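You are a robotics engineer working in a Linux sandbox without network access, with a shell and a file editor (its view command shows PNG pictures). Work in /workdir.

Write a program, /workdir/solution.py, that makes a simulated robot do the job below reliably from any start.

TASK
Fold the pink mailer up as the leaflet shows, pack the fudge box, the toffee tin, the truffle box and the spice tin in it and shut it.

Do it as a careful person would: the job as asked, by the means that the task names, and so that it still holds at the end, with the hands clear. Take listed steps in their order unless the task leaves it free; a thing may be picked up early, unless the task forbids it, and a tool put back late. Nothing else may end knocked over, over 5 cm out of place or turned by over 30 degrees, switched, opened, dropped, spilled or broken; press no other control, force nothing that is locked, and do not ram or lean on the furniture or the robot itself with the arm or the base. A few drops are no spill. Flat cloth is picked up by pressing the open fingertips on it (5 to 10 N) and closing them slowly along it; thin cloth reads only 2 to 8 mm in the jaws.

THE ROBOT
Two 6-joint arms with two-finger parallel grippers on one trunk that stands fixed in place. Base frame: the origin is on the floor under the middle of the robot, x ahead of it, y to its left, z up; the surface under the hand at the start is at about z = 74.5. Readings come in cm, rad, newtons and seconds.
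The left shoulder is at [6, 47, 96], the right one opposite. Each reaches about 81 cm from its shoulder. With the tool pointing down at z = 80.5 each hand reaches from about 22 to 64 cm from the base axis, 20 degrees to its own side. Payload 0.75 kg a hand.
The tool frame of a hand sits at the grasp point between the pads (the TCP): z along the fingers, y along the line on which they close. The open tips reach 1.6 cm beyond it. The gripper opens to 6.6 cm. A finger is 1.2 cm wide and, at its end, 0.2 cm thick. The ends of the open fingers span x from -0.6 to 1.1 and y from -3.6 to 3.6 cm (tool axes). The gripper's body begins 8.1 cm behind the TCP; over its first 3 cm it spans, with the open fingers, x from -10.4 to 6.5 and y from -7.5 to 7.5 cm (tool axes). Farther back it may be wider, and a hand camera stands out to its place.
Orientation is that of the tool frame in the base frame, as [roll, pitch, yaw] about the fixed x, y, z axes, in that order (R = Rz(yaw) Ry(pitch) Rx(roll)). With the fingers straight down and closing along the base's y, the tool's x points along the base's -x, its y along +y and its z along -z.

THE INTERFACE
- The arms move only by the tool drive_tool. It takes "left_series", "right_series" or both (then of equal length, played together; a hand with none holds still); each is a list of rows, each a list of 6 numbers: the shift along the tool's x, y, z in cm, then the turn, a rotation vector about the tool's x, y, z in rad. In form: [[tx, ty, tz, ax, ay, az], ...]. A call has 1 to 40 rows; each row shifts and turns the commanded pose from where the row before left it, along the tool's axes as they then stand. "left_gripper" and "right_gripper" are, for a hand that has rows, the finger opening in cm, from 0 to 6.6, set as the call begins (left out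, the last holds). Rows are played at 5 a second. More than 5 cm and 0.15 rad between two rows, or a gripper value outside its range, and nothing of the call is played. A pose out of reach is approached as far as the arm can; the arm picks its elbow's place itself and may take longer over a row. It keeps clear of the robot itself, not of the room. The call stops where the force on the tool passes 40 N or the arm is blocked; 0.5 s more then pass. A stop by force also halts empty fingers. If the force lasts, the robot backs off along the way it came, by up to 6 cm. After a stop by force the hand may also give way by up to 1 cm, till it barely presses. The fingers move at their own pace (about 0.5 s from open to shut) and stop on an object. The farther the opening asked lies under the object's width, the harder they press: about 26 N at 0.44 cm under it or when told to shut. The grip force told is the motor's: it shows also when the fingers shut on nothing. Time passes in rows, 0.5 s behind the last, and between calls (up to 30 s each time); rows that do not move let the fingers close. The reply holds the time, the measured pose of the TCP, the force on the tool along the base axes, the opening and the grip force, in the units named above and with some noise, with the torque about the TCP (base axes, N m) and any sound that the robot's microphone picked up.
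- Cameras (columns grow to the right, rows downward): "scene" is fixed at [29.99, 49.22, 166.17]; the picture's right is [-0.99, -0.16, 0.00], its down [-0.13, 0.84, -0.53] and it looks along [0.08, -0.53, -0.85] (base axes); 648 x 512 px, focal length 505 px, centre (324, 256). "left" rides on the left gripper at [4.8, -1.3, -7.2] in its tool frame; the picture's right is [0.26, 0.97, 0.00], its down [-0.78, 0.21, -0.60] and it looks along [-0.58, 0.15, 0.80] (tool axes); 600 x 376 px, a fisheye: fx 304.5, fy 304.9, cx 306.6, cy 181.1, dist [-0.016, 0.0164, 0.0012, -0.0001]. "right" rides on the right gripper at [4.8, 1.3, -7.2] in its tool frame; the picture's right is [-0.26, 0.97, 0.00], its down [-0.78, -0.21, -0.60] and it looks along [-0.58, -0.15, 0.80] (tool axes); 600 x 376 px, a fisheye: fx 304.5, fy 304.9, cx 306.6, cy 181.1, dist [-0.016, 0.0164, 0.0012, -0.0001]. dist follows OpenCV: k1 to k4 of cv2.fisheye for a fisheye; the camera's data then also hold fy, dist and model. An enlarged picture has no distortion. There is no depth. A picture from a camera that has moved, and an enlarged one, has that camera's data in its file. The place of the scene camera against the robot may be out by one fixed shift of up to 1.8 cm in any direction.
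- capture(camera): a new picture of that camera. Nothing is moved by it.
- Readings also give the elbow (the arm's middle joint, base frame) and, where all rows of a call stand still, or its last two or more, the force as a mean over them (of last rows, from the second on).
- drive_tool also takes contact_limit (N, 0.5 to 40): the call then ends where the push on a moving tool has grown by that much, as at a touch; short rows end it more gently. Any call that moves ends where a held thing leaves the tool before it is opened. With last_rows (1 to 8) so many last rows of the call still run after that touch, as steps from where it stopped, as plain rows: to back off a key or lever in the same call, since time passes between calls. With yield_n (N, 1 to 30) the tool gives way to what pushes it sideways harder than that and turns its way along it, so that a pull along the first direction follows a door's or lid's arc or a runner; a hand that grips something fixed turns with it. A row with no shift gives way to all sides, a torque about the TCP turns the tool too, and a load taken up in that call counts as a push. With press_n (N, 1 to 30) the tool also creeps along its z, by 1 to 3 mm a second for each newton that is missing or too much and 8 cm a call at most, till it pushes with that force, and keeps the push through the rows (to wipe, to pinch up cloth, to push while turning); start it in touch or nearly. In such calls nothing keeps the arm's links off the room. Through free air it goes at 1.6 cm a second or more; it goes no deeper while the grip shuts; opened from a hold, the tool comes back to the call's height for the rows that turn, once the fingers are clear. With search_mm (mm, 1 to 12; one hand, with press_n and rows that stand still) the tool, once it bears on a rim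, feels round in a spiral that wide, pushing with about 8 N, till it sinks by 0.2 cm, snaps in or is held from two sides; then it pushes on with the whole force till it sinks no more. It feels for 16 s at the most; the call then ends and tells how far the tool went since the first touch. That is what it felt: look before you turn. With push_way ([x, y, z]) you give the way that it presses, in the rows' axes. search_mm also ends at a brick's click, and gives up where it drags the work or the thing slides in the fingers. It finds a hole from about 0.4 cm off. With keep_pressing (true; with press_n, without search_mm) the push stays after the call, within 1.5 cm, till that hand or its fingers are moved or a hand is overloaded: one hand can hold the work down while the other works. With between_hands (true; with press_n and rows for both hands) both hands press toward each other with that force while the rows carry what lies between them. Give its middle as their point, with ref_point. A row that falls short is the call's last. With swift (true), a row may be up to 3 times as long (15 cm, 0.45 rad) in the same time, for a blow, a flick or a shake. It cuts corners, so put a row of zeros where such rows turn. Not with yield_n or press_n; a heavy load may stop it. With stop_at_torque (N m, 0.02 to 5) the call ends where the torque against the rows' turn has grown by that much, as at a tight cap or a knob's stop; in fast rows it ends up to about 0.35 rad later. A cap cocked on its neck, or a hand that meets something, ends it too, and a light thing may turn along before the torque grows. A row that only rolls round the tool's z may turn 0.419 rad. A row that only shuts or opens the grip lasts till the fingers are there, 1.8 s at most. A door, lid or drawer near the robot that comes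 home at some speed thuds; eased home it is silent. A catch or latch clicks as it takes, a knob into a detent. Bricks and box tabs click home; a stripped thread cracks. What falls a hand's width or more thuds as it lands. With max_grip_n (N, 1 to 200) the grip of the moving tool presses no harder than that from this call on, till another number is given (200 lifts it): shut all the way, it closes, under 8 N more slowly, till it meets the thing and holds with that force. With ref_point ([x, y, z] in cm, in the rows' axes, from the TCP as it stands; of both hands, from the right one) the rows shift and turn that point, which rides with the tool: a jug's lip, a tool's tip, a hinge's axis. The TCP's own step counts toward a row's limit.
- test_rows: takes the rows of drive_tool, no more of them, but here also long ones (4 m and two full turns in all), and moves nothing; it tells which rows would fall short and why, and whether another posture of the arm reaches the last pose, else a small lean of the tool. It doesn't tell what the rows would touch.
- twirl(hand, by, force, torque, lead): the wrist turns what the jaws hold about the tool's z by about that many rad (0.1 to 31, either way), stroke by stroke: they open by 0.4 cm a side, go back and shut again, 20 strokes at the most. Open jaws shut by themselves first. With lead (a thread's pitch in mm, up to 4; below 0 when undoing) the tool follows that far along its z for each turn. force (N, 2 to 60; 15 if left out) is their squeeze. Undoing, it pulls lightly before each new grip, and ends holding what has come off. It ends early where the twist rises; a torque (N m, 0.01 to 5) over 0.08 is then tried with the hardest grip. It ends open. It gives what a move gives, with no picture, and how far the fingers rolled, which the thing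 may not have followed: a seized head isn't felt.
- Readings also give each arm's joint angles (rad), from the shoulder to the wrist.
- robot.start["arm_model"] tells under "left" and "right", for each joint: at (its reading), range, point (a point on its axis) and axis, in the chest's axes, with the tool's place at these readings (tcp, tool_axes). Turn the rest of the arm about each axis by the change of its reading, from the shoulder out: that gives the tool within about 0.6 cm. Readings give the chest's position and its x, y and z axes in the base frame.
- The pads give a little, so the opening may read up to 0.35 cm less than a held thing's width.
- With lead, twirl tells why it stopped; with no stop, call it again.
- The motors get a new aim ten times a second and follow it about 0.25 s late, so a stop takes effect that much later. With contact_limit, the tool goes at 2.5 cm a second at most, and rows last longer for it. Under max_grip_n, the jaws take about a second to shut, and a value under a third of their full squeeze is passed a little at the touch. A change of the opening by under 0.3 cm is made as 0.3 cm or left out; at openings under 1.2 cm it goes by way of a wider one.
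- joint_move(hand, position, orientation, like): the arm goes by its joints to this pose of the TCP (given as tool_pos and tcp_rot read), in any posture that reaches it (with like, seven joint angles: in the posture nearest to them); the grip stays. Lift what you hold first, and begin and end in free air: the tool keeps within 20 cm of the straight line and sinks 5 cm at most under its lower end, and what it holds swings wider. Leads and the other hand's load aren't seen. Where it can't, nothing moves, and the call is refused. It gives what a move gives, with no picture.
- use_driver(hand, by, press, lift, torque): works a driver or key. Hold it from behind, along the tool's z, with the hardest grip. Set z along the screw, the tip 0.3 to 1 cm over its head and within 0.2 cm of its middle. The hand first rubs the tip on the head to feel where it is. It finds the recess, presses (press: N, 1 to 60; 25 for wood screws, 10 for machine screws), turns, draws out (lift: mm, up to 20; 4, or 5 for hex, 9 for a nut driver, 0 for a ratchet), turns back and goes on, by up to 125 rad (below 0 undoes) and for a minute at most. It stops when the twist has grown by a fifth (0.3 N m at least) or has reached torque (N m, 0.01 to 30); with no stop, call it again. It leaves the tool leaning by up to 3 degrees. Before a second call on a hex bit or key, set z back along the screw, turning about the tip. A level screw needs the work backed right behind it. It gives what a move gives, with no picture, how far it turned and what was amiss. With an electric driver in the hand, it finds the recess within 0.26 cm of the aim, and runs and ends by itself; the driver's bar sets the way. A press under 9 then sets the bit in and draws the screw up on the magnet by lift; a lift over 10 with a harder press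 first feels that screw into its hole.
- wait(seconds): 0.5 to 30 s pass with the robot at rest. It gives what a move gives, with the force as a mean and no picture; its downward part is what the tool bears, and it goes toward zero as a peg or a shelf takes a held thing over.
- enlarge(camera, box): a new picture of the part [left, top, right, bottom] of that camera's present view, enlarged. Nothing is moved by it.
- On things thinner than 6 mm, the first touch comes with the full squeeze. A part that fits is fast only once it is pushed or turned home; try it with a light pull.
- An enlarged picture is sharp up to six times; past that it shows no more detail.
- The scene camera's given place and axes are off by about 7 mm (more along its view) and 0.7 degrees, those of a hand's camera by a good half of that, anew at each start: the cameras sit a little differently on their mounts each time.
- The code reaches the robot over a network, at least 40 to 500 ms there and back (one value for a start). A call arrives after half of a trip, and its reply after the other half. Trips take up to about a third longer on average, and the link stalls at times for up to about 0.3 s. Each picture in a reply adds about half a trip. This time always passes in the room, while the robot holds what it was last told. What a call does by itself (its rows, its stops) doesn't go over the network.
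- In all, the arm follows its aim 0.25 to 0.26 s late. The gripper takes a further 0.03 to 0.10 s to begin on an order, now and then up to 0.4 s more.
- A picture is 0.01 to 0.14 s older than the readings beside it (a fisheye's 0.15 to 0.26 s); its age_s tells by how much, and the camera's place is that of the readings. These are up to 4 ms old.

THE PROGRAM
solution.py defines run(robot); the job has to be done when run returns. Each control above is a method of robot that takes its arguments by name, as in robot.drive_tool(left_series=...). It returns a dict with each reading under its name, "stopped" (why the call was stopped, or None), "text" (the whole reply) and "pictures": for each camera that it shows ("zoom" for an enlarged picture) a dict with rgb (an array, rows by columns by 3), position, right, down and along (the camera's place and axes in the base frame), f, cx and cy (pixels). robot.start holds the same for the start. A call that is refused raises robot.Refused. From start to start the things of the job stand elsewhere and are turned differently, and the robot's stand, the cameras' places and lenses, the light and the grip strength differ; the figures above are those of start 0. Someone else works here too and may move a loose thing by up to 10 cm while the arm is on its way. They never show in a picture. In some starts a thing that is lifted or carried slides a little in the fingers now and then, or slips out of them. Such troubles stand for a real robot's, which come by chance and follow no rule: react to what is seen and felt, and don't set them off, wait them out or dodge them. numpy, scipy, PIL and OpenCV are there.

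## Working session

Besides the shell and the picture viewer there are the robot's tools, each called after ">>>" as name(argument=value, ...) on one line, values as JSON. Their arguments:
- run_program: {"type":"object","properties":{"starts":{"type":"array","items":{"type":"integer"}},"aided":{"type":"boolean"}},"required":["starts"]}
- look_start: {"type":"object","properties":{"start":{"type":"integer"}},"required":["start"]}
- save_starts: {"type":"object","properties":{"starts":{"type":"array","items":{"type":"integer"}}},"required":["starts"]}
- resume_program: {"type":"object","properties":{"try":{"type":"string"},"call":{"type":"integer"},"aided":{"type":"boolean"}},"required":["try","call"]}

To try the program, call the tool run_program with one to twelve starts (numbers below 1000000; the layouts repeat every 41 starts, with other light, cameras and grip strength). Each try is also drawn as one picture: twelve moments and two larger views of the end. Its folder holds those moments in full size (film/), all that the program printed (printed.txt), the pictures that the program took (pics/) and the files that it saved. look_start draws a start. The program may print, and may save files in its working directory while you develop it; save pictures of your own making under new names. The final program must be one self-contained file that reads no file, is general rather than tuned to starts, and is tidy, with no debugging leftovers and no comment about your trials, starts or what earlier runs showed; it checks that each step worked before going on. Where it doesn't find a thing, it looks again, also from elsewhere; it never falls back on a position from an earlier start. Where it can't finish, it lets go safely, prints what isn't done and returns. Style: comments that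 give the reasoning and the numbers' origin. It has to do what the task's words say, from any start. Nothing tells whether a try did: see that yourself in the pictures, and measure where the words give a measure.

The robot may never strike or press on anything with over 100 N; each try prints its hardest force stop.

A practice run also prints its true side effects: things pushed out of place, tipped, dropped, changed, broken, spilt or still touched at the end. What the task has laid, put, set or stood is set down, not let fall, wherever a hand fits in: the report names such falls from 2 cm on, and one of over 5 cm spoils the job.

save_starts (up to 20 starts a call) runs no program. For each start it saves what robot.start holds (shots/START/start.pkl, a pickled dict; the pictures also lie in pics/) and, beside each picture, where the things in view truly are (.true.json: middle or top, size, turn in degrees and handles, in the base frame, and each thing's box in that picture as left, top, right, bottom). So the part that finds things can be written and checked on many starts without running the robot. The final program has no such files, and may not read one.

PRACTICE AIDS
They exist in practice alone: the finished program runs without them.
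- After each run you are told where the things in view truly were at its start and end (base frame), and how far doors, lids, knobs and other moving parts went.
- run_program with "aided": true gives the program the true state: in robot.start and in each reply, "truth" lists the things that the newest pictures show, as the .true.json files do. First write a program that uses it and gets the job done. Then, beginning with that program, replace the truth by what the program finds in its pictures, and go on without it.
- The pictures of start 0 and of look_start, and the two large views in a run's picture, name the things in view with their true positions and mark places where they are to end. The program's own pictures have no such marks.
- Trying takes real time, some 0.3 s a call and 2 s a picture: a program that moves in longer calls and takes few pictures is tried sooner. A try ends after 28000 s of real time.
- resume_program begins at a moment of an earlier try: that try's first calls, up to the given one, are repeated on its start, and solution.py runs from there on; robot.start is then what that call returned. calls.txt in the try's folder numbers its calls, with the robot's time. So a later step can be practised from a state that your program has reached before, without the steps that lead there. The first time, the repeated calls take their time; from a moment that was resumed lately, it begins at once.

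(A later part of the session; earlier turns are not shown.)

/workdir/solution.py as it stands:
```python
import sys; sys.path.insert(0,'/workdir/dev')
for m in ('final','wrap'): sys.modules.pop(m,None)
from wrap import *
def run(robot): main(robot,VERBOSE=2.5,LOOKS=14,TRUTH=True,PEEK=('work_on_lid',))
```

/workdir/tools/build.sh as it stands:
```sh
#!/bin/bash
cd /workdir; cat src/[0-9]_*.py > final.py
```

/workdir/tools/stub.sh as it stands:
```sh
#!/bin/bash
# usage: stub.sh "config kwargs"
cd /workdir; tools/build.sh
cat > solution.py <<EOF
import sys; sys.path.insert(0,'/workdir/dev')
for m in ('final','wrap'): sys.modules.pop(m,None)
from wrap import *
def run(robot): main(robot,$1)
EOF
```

```bash
cd /workdir; cat dev/lid_p4.py | cut -c1-260
```

```text
import sys; sys.path.insert(0,'/workdir/dev')
from job import *
def run(robot):
    b=Job(robot); b.show='LID LWG RWG TF'.split(); h='right'; a=b.A[h]; s=a.s; t=tip(); L=b.A['left']; U=b.M[:,0]
    def tell(tag,keep=True):
        b.look(f'{tag} {a.open} {a.F.round()} {L.F.round()}',P=(0,0,9),rad=13,keep=keep)
        for x in b.truth or []:
            if x['name'].endswith('tuck flap'):
                l=np.radians(np.arange(0,95,.5)); z=80.5+10.92*np.cos(l)+2.6*np.cos(l+np.radians(x['now'])); b.ang['LID']=np.abs(z-x['centre'][2]).argmin()*.5; print('    lid',b.ang['LID'])
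    def pose(k):
        R=lean(s,k[3],0,0); f=-np.sign(R[0,1]); return b.at(point('TF',{'BW':89,'LID':k[0],'TF':k[1]},(22.42+k[2],0,-.1)),R,tip(f,k[4])),tip(f,k[4])
    G=3.4
    def wingtip(h,lam,wg,out=0,up=0):
        s=SIDES[h]; P=point(('L' if s>0 else 'R')+'WG',{'BW':89,'LID':lam,'LWG':wg,'RWG':wg},(19.7,s*10.35,0)); l=np.radians(lam)
        n=np.array([np.cos(l),0,np.sin(l)]); d=unit(n*2.1-s*Y*np.sqrt(G**2-2.1**2)); bk=np.array([0,s*d[2],-s*d[1]])
        R=axes(-bk,y=d); R=R if R[0,0]<0 else axes(-bk,y=-d); tt=tip(-np.sign(R[:,1]@d),G)
        return b.at(P+s*Y*out+n*up,R,tt),tt,n
    for g in SIDES: b.travel(g,wingtip(g,32,82,2,2.5)[0],G)
    def go(K):
        Q={}
        for g in SIDES:
            A=b.A[g]; P=[wingtip(g,*k[:4]) for k in K]; q=A.ik(np.array([p[0][0] for p in P]),np.array([p[0][1] for p in P]))
            Q[g]=loaded(A.s,q,np.array([-A.s*Y*k[4]-p[2]*k[5] for k,p in zip(K,P)])@b.M.T,P[0][1])
        assert b.play(Q)
    go([(32,82,1.5,1.5,0,0),(32,82,1,.7,0,0),(32,82,.5,.3,0,0),(32,85,0,.2,2,0),(32,88,0,0,4,0),(32,90,0,0,6,0),(33,90,0,0,6,1)]); tell('pushed')
    go([(l,90,0,0,6,2) for l in np.arange(35,51,3)]); tell('50')
    go([(l,90,0,0,5,2) for l in np.arange(53,69,3)]); tell('68')
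    go([(68,88,0,0,3,2),(68,88,0,0,0,2),(68,88,.4,0,0,2),(68,88,.9,0,0,2),(68,88,1.2,0,0,2)]); tell('out')
    go([(68,88,1.2,x,0,0) for x in(0,.4,.8,1.3,2,3)]); tell('off',False)
    lam=b.ang['LID']
    if lam<45 and b.truth is not None and 'Mock' not in str(type(robot)): return
    lam=max(lam,52)
    P=np.array([6.8,1.5,3.5]); RL=lean(1,55,112,0)
    b.travel('left',b.at(P+[2,0,0]-3*RL[:,2],RL,t),0); b.follow('left',[P+[2,0,0],P],RL,t,.8); ql=L.ik(*b.at(P,RL,t))
    K=np.array([(lam,30,4.2,12,6.6,0),(lam,60,4.2,15,6.6,0),(lam,85,4.1,20,6.6,1),(lam+1,100,4,22,6.6,3),(lam+2,110,3.8,25,6.6,4),(lam+2,110,3.8,25,4.6,4),
       (66,110,3.6,24,4.6,4),(75,104,2,12,4.6,2),(86,88,.2,0,4.6,0)])
    far=cKDTree([[0,0,0]])
    b.travel(h,pose(K[0])[0],6.6); last=pose(K[0])[0]
    for i,k in enumerate(K[1:],1):
        p,tt=pose(k); q=a.line([p],1.,last); last=p; ph=np.radians(k[0]+k[1]); F=np.linspace(K[i-1,5],k[5],len(q)+1)[1:]; n=b.M@[-np.cos(ph),0,-np.sin(ph)]
        assert b.play({h:loaded(s,q,np.outer(F,n),tt),'left':loaded(1,np.tile(ql,(len(q),1)),np.outer(-F*max(0,-np.cos(ph)),U),t)},{h:k[4]})
        if i>1: tell(k[:2])
    b.rise(h,by=6); tell('free',False)
```

```bash
cd /workdir && ls dev/*.png pics | head -40; ls runs/124_start5/pics | tail -30 | tr '\n' ' '
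```

```text
pics:
a.png
flat.png
m0.png
m12.png
m18.png
m6.png
476_right.json 476_right.png 484_left.json 484_left.png 485_right.json 485_right.png 495_left.json 495_left.png 496_right.json 496_right.png 505_left.json 505_left.png 506_right.json 506_right.png 514_left.json 514_left.png 515_right.json 515_right.png 523_left.json 523_left.png 524_right.json 524_right.png 533_left.json 533_left.png 534_right.json 534_right.png 542_left.json 542_left.png 543_right.json 543_right.png ls: cannot access 'dev/*.png': No such file or directory
```

```bash
cd /workdir
tools/stub.sh "STOP='shut',VERBOSE=2.5,TRUTH=True"
```

```text
(no output)
```

>>> run_program(starts=[3,12], aided=true)

```text
start 3: the program ran to its end; ended at 949 s after 373 calls; force stops 4, the hardest at 42 N; side effects: none; picture: runs/125_start3/film.png
truly, at the start (base frame, cm): pink mailer middle [35.2, 2.4, 74.6], turned -105.0 degrees; fudge box middle [58.0, 47.0, 76.3], turned 155.0 degrees; pink mailer inside top [35.6, 2.3, 74.8], turned -105.0 degrees; toffee tin middle [53.7, 39.1, 76.3], turned 144.0 degrees; truffle box middle [47.5, -36.9, 76.3], turned -50.0 degrees; spice tin middle [54.8, -31.7, 76.3], turned -61.0 degrees; pink mailer left inner wall middle [39.9, 20.4, 74.6], turned to 0.0 degrees (shut 90.0, open 0.0); pink mailer left wall top middle [39.1, 17.3, 74.6], turned to 0.0 degrees (shut 90.0, open 0.0); pink mailer left outer wall middle [38.3, 14.2, 74.6], turned to -0.0 degrees (shut 90.0, open 0.0); pink mailer left back ear middle [46.2, 11.3, 74.6], turned to 0.0 degrees (shut 90.0, open 0.0); pink mailer left front ear middle [30.0, 15.6, 74.6], turned to -0.0 degrees (shut 90.0, open 0.0); pink mailer left lid wing middle [54.3,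 8.0, 74.6], turned to 0.0 degrees (shut 90.0, open 0.0); pink mailer right front ear middle [24.1, -6.6, 74.6], turned to -0.0 degrees (shut 90.0, open 0.0); pink mailer right outer wall middle [32.1, -9.5, 74.6], turned to -0.0 degrees (shut 90.0, open 0.0); pink mailer right wall top middle [31.3, -12.6, 74.6], turned to 0.0 degrees (shut 90.0, open 0.0); pink mailer right inner wall middle [30.5, -15.7, 74.6], turned to 0.0 degrees (shut 90.0, open 0.0)
truly, at the end (base frame, cm): pink mailer middle [31.7, 0.1, 74.6], turned 97.0 degrees; fudge box middle [58.0, 47.0, 76.3], turned 155.0 degrees; pink mailer inside top [31.3, 0.0, 74.8], turned 97.0 degrees; toffee tin middle [53.7, 39.1, 76.3], turned 144.0 degrees; truffle box middle [47.5, -36.9, 76.3], turned -50.0 degrees; spice tin middle [54.8, -31.7, 76.3], turned -61.0 degrees; pink mailer right front ear middle [36.0, 10.0, 78.3], turned to 80.8 degrees (shut 90.0, open 0.0); pink mailer left inner wall middle [32.9, -9.9, 81.2], turned to 66.0 degrees (shut 90.0, open 0.0); pink mailer left wall top middle [33.2, -12.5, 79.7], turned to 35.8 degrees (shut 90.0, open 0.0); pink mailer right inner wall middle [30.0, 14.8, 82.0], turned to 5.1 degrees (shut 90.0, open 0.0); pink mailer left lid wing middle [20.0, -11.6, 83.4], turned to 0.7 degrees (shut 90.0, open 0.0); pink mailer front wall middle [39.1, 0.9, 76.9], turned to 51.8 degrees (shut 90.0, open 0.0); pink mailer right wall top middle [30.2, 13.6, 79.1], turned to 17.8 degrees (shut 90.0, open 0.0); pink mailer left back ear middle [27.3, -9.9, 78.4], turned to 80.5 degrees (shut 90.0, open 0.0); pink mailer left outer wall middle [33.0, -10.9, 77.0], turned to 54.5 degrees (shut 90.0, open 0.0); pink mailer right outer wall middle [30.4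, 11.4, 76.7], turned to 44.9 degrees (shut 90.0, open 0.0)
truly, parts that move: pink mailer left inner wall turns from 90 (shut) to 0 (open) degrees: 0 at the start, 0 to 115.6 on the way, 66 at the end; pink mailer left wall top turns from 90 (shut) to 0 (open) degrees: 0 at the start, -0.3 to 64.6 on the way, 35.8 at the end; pink mailer left outer wall turns from 90 (shut) to 0 (open) degrees: -0 at the start, -2 to 90.4 on the way, 54.5 at the end; pink mailer left back ear turns from 90 (shut) to 0 (open) degrees: 0 at the start, -0.6 to 121.4 on the way, 80.5 at the end; pink mailer left front ear turns from 90 (shut) to 0 (open) degrees: -0 at the start, -0 to 130.4 on the way, 79.7 at the end; pink mailer left lid wing turns from 90 (shut) to 0 (open) degrees: 0 at the start, 0 to 0.8 on the way, 0.7 at the end; pink mailer right front ear turns from 90 (shut) to 0 (open) degrees: -0 at the start, -0 to 87.8 on the way, 80.8 at the end; pink mailer right outer wall turns from 90 (shut) to 0 (open) degrees: -0 at the start, -0.3 to 53.6 on the way, 44.9 at the end
12 | 0.61  
 229 t566 [36.5,0.7,-6] LT=13 LI=4 RT=12 | 0.62  
lift_side 2 r0.5:  237 t594 [36.7,0.9,-6] LT=13 LI=4 RO=53 RT=18 | 0.60 [-0.5  0.1  0.4] VIS RT=7/18 RI=18/5
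turn 0:  247 t625 [34.0,-1.2,-175] front=46 back=48 RW=3 | 0.65  VIS RW=-3/3
 254 t650 [25.5,-0.7,-178] LF=86 RF=86 | 0.65  VIS LF=75/86 RF=81/86
   NOTE 262 ['stopped in row 3 (right hand): the held thing left the tool; the commanded pose is now the measured ']
 268 t684 [23.2,-0.6,-180 TILT1] LO=60 LT=37 LI=66 LB=87 RB=86 | 0.63  VIS LO=54/60 LT=85/37 LI=13/66 LB=81/87 RB=80/86
turn 0 r0.3:  275 t702 [32.2,-1.0,-179 TILT2] front=51 back=48 LO=55 LB=81 LF=80 RB=78 | 0.14 [ -3.1   1.7 -32.5] VIS front=31/51 back=94/48 LB=87/81 LF=87/80 RB=89/78
 281 t724 [25.0,-0.1,-179] LF=86 | 0.59  
   NOTE 287 ['stopped in row 16 (right hand): the force on the tool passed its limit at 40 N (the readings are fro']
lock_at_slab 1 r0.3: Trying again: stopped in row 16 (right hand): the force on the tool passed its limit at 40 N (the readings are from after the stop); the commanded pose is now the measured one
 298 t763 [32.1,0.1,-176] front=52 back=55 | 0.63  VIS back=49/55
 304 t784 [25.0,-0.5,-179] LF=86 | 0.59  
   NOTE 310 ['stopped in row 16 (right hand): the force on the tool passed its limit at 40 N (the readings are fro']
lock_at_slab 2 r0.3: Trying again: stopped in row 16 (right hand): the force on the tool passed its limit at 40 N (the readings are from after the stop); the commanded pose is now the measured one
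 321 t822 [32.4,0.7,-173] front=52 back=55 | 0.64  VIS LT=23/36 LI=83/66
 327 t842 [25.1,-0.3,-179] LF=86 | 0.58  
   NOTE 334 ['stopped in row 2 (right hand): the force on the tool passed its limit at 42 N (the readings are from']
lock_at_slab 3 r0.3: Trying again: stopped in row 2 (right hand): the force on the tool passed its limit at 42 N (the readings are from after the stop); the commanded pose is now the measured one
 345 t881 [32.3,0.2,-174] front=57 back=55 | 0.70  VIS back=50/55 LT=4/36 LI=101/66
 351 t901 [25.3,-0.6,-178] LF=86 | 0.59  VIS LF=78/86
   NOTE 358 ['stopped in row 1 (right hand): the force on the tool passed its limit at 41 N (the readings are from']
lock_at_slab 4 r0.3: Trying again: stopped in row 1 (right hand): the force on the tool passed its limit at 41 N (the readings are from after the stop); the commanded pose is now the measured one
 369 t939 [31.7,0.1,-173] front=52 back=50 LF=80 | 0.64  VIS LT=27/36 LI=80/66
GAVE UP the first side wall does not lock

start 12: the program ran to its end; ended at 879 s after 370 calls; force stops 2, the hardest at 41 N; side effects: none; picture: runs/125_start12/film.png
truly, at the start (base frame, cm): pink mailer middle [26.0, 0.0, 74.6], turned -89.0 degrees; fudge box middle [28.1, 47.3, 76.3], turned -178.0 degrees; pink mailer inside top [26.4, 0.0, 74.8], turned -89.0 degrees; toffee tin middle [27.8, 38.3, 76.3], turned 171.0 degrees; truffle box middle [35.9, -30.6, 76.3], turned 111.0 degrees; spice tin middle [27.3, -33.3, 76.3], turned 100.0 degrees; pink mailer right back ear middle [34.6, -11.3, 74.6], turned to 0.0 degrees (shut 90.0, open 0.0); pink mailer right outer wall middle [26.2, -12.3, 74.6], turned to -0.0 degrees (shut 90.0, open 0.0); pink mailer right lid wing middle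 [43.2, -10.0, 74.6], turned to 0.0 degrees (shut 90.0, open 0.0); pink mailer right wall top middle [26.3, -15.5, 74.6], turned to 0.0 degrees (shut 90.0, open 0.0); pink mailer back wall middle [34.5, 0.2, 74.6], turned to -0.0 degrees (shut 90.0, open 0.0); pink mailer right inner wall middle [26.4, -18.7, 74.6], turned to 0.0 degrees (shut 90.0, open 0.0); pink mailer lid middle [42.9, 0.4, 74.6], turned to -0.0 degrees (shut 90.0, open 0.0); pink mailer right front ear middle [17.8, -11.7, 74.6], turned to -0.0 degrees (shut 90.0, open 0.0); pink mailer front wall middle [17.4, -0.2, 74.6], turned to 0.0 degrees (shut 90.0, open 0.0); pink mailer tuck flap middle [50.9, 0.6, 74.6], turned to -0.0 degrees (shut 90.0, open 0.0)
truly, at the end (base frame, cm): pink mailer middle [34.8, 2.4, 74.6], turned -77.0 degrees; fudge box middle [28.1, 47.3, 76.3], turned -178.0 degrees; pink mailer inside top [35.2, 2.5, 74.8], turned -77.0 degrees; toffee tin middle [27.8, 38.3, 76.3], turned 171.0 degrees; truffle box middle [35.9, -30.6, 76.3], turned 111.0 degrees; spice tin middle [27.3, -33.3, 76.3], turned 100.0 degrees; pink mailer left lid wing middle [47.2, 15.8, 81.1], turned to 0.2 degrees (shut 90.0, open 0.0); pink mailer left front ear middle [26.1, 10.3, 78.1], turned to 73.8 degrees (shut 90.0, open 0.0); pink mailer front wall middle [26.9, 0.6, 76.1], turned to 31.4 degrees (shut 90.0, open 0.0); pink mailer tuck flap middle [55.6, 7.1, 86.0], turned to 0.1 degrees (shut 90.0, open 0.0); pink mailer left inner wall middle [31.7, 16.1, 81.1], turned to 19.4 degrees (shut 90.0, open 0.0); pink mailer left back ear middle [39.3, 13.1, 78.2], turned to 79.5 degrees (shut 90.0, open 0.0); pink mailer right front ear middle [30.4, -8.3, 78.2], turned to 81.3 degrees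 (shut 90.0, open 0.0); pink mailer lid middle [49.4, 5.7, 81.0], turned to 6.6 degrees (shut 90.0, open 0.0); pink mailer left wall top middle [31.6, 16.4, 77.9], turned to 48.9 degrees (shut 90.0, open 0.0); pink mailer left outer wall middle [32.2, 13.9, 76.1], turned to 30.3 degrees (shut 90.0, open 0.0)
truly, parts that move: pink mailer right back ear turns from 90 (shut) to 0 (open) degrees: 0 at the start, 0 to 85.7 on the way, 85.2 at the end; pink mailer right outer wall turns from 90 (shut) to 0 (open) degrees: -0 at the start, -0 to 0.3 on the way, 0.1 at the end; pink mailer right lid wing turns from 90 (shut) to 0 (open) degrees: 0 at the start, -27.6 to 60.9 on the way, -3.6 at the end; pink mailer right wall top turns from 90 (shut) to 0 (open) degrees: 0 at the start, -0.1 to 0 on the way, -0.1 at the end; pink mailer back wall turns from 90 (shut) to 0 (open) degrees: -0 at the start, -0.1 to 39.8 on the way, 31.3 at the end; pink mailer right inner wall turns from 90 (shut) to 0 (open) degrees: 0 at the start, 0 to 0.1 on the way, 0.1 at the end; pink mailer lid turns from 90 (shut) to 0 (open) degrees: -0 at the start, -0 to 8 on the way, 6.6 at the end; pink mailer right front ear turns from 90 (shut) to 0 (open) degrees: -0 at the start, -0 to 81.7 on the way, 81.3 at the end
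lan 5 l0.8 r0.5:  157 t358 [35.2,4.2,17] front=42 | 0.71  
fold_ear 0 l0.5:  165 t384 [35.3,4.3,16] LB=80 | 0.63 [-0.3  0.5 -0.1] 
   NOTE 169 ['left hand out of reach, approached as far as the arm can: row 4 (row 4: the arm would meet the robot']
fold_ear 0 l0.8: Trying again: an arm fell short
   NOTE 174 ['right hand out of reach, approached as far as the arm can: row 17 (row 17: the arm would meet the ro']
 176 t410 [35.0,3.0,16]  | 0.36  VIS LF=36/23
fold_ear 1 l0.9:    anchor left [ -4  -5   0  -1  -2 -13] [-3  2  0 -2 -2  2]
   anchor right [ 22   1   9   0 -10 -16] [ 4  1  9  0 -4  1]
 186 t441 [34.3,3.2,16] front=37 LF=77 | 0.42 ±LF12  VIS LF=31/77
fold_ear 0 r0.5:  194 t467 [34.2,3.3,16] RB=86 | 0.64  
   NOTE 198 ['stopped in row 7 (left hand): the force on the tool passed its limit at 41 N (the readings are from ']
fold_ear 0 r0.4: Trying again: stopped in row 7 (left hand): the force on the tool passed its limit at 41 N (the readings are from after the stop); the commanded pose is now the measured one
 205 t490 [34.4,3.8,15]  | 0.66  
fold_ear 1 r0.4:  213 t513 [34.4,4.1,15] RF=82 | 0.70  
lift_side 0 l0.3:  233 t556 [34.4,3.8,15]  | 0.65 [-0.   0.6 -1.3] 
 236 t562 [34.4,3.8,15]  | 0.67 [-0.1  0.6 -1. ] 
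lift_side 1 l0.3:  256 t607 [34.4,3.6,14]  | 0.66 [-0.   0.6 -0.7] 
 259 t614 [34.4,3.6,14]  | 0.67 [-0.   0.6 -0.5] 
   NOTE 265 ['stopped in row 5 (left hand): the force on the tool passed its limit at 40 N (the readings are from ']
lift_side 2 l0.2: Trying again: stopped in row 5 (left hand): the force on the tool passed its limit at 40 N (the readings are from after the stop); the commanded pose is now the measured one
 272 t642 [34.4,3.6,14]  | 0.67 [ 0.   0.6 -0.8] 
 275 t647 [34.4,3.6,14]  | 0.65 [ 0.   0.5 -0.8] 
lift_side 3 l0.3:  295 t690 [34.5,3.3,14]  | 0.67 [-0.   0.6 -1.1] 
 298 t697 [34.5,3.3,14]  | 0.67 [-0.   0.6 -0.9] 
lift_side 4 l0.3:  318 t742 [34.5,3.1,13]  | 0.63 [ 0.1  0.6 -0.4] 
 321 t748 [34.5,3.1,13]  | 0.64 [ 0.   0.6 -0.2] 
lift_side 5 l0.2:  341 t794 [34.6,3.0,13] LT=6 | 0.67 [-0.   0.5 -0.7] 
 344 t798 [34.6,3.0,13] LT=6 | 0.63 [-0.1  0.5 -0.7] 
lift_side 6 l1.1:  352 t828 [34.8,2.4,13] front=31 back=32 LO=24 LT=47 LI=20 | 0.52 [-0.1  0.5 -0.7] 
 355 t833 [34.8,2.4,13] front=31 back=32 LO=24 LT=47 LI=20 | 0.51 [-0.   0.5 -0.6] VIS LT=36/47 LI=30/20
lift_side 7 l1.1:  363 t863 [34.8,2.4,13] LO=30 | 0.52 [-0.1  0.6 -0.8] 
 366 t868 [34.8,2.4,13] LO=30 | 0.50 [-0.1  0.5 -0.8] 
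GAVE UP a side wall does not come up
```

```bash
cd /workdir; cut -c1-190 runs/125_start3/printed.txt | awk '/ 229 t566/{exit}1' | grep -v "^   anchor"; echo ======; cut -c1-190 runs/125_start12/printed.txt | awk '/ 157 t358/{exit}1'
```

```text
calibrated 21 37.5 [ 34.9   2.5 -14.7] [35.2,2.4,-15] 
   [ 0.3 -0.3  0.4 -0.7  0.6 -1.1] [ 0.  -0.   0.2] lag [[-3, -12, -5, 0, -4, -8], [1, 21, 6, 6, 5, -1]]
   [-0.2 -0.3  0.5  1.7 -0.5 -3.9] [0.2 0.5 0.1] lag [[-3, -11, -5, 8, 0, -6], [0, 21, 6, 8, 9, -3]]
pry 0 l1.9 l0.5 r1.3 r0.6:  47 t87 [35.1,2.4,-15] RW=22 | 0.66  VIS RW=10/22
tilt 1 l1.8 l0.5 r1.3:  60 t122 [34.6,2.7,-16] back=50 RW=-3 | 0.67  
drag 0:  67 t142 [35.7,0.4,-3]  | 0.78  
pry 0 l0.4 l0.2 r0.5 r0.2:  87 t187 [35.8,0.4,-3] LF=28 | 0.71  
tilt 1 l0.4 r0.5 r0.3:  99 t218 [35.8,0.4,-3] front=10 | 0.72  
bend_front_plan 2 l0.6 r0.7:  107 t246 [36.1,0.5,-5] front=46 | 0.73  
fold_ear 0 l0.5:  115 t272 [36.1,0.4,-5] LB=81 | 0.73 [-0.5  0.3 -0.7] 
fold_ear 0 l0.4:  123 t297 [36.2,0.4,-5] front=38 LF=80 | 0.40  
 126 t303 [36.2,0.4,-5] front=38 LF=80 | 0.41  
fold_ear 0 r0.5:  134 t332 [36.2,0.5,-5] RB=78 | 0.68  
fold_ear 0 r0.8:  142 t357 [36.4,0.7,-5] RF=81 | 0.39  
 145 t364 [36.4,0.7,-5] RF=81 | 0.40  
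 148 t373 [36.4,0.7,-5] RF=81 | 0.40  
lift_side 0 l0.2:  168 t419 [36.4,0.7,-6] LT=9 | 0.71 [-0.6  0.3 -0. ] 
 171 t423 [36.4,0.7,-6] LT=9 | 0.73 [-0.6  0.3  0. ] 
lift_side 1 l0.5:  179 t452 [36.5,0.5,-6] LO=54 LT=13 | 0.70 [-0.5  0.2  0. ] 
 182 t457 [36.5,0.5,-6] LO=54 LT=13 | 0.72 [-0.5  0.2  0. ] 
lift_side 0 r0.2:  202 t502 [36.5,0.7,-6] LT=13 LI=4 | 0.64 [-0.5  0.1 -0.6] 
 205 t512 [36.5,0.7,-6] LT=13 LI=4 | 0.66  
   NOTE 220 ['stopped in row 5 (right hand): the held thing left the tool; the commanded pose is now the measured ']
lift_side 1 r0.2:  226 t561 [36.5,0.7,-6] LT=13 LI=4 RT=12 | 0.61  
======
calibrated 19 36.0 [26.   0.4  1.2] [26.0,0.0,1] 
   [-0.7  0.5  0.   2.4 -0.7 -3.3] [-0.7  0.1  0.6] lag [[-3, -13, -6, -12, -2, -4], [4, 17, 9, -5, 2, 9]]
   [-0.4  0.1 -0.5  2.2  0.4  3.3] [ 0.3 -0.3  0.2] lag [[-3, -13, -4, 9, -2, -14], [2, 16, 7, 9, 6, -1]]
pry 0 l1.4 l0.4 r1.3 r0.5:  45 t89 [25.9,0.0,1] RW=25 | 0.69  
tilt 1 l1.4 l0.5 r1.3:  58 t125 [25.0,0.1,-1] back=43~ lid=8 RW=-4 | 0.75 [ 0.2  0.5 -0.2] 
drag 0:  65 t144 [34.6,3.2,0]  | 0.71 [-0.   0.6 -0.4] 
pry 0 l0.4 l0.2 r0.5 r0.2:  85 t186 [34.6,3.1,0]  | 0.62 [-0.1  0.6 -0.2] 
pry 1 l0.4 l0.3 r0.6 r0.3:  105 t232 [34.6,3.0,1]  | 0.70 [-0.1  0.5 -0.4] 
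pry 2 l0.4 l0.2 r0.5 r0.2:  125 t276 [34.5,2.9,1] LF=9 | 0.68 [-0.1  0.5 -0.3] 
tilt 3 l0.4 r0.5 r0.2:  137 t305 [34.5,2.9,1] front=9 LF=23 | 0.61 [ 0.   0.5 -0. ] 
   NOTE 141 ['right hand out of reach, approached as far as the arm can: row 2 (row 2: the arm would meet the robo']
bend_front_plan 4 l1.0 r0.9: Trying again: an arm fell short
   NOTE 144 ['right hand out of reach, approached as far as the arm can: row 1 (row 1: the arm would meet the robo']
   anchor left [ -7  -5  -9 -15   9   0] [-2  0 -3 -3  2 -2]
   anchor right [  5   5 -14   2   8   9] [2 5 0 0 1 1]
 149 t330 [35.9,3.3,8]  | 0.73  
```

```bash
cd /workdir; wc -l src/*.py; ls runs | tail -20; nproc
```

```text
  366 src/1_geometry.py
  250 src/2_vision.py
   52 src/3_items.py
  343 src/4_motion.py
  132 src/5_look.py
  432 src/6_fold.py
  172 src/7_close.py
 1747 total
107_start3
108_start5
109_start5
110_start5
111_start5
112_start5
113_start5
114_start5
115_start5
116_start5
117_start5
118_start5
119_start5
120_start5
121_start5
122_start5
123_start5
124_start5
125_start12
125_start3
2
```

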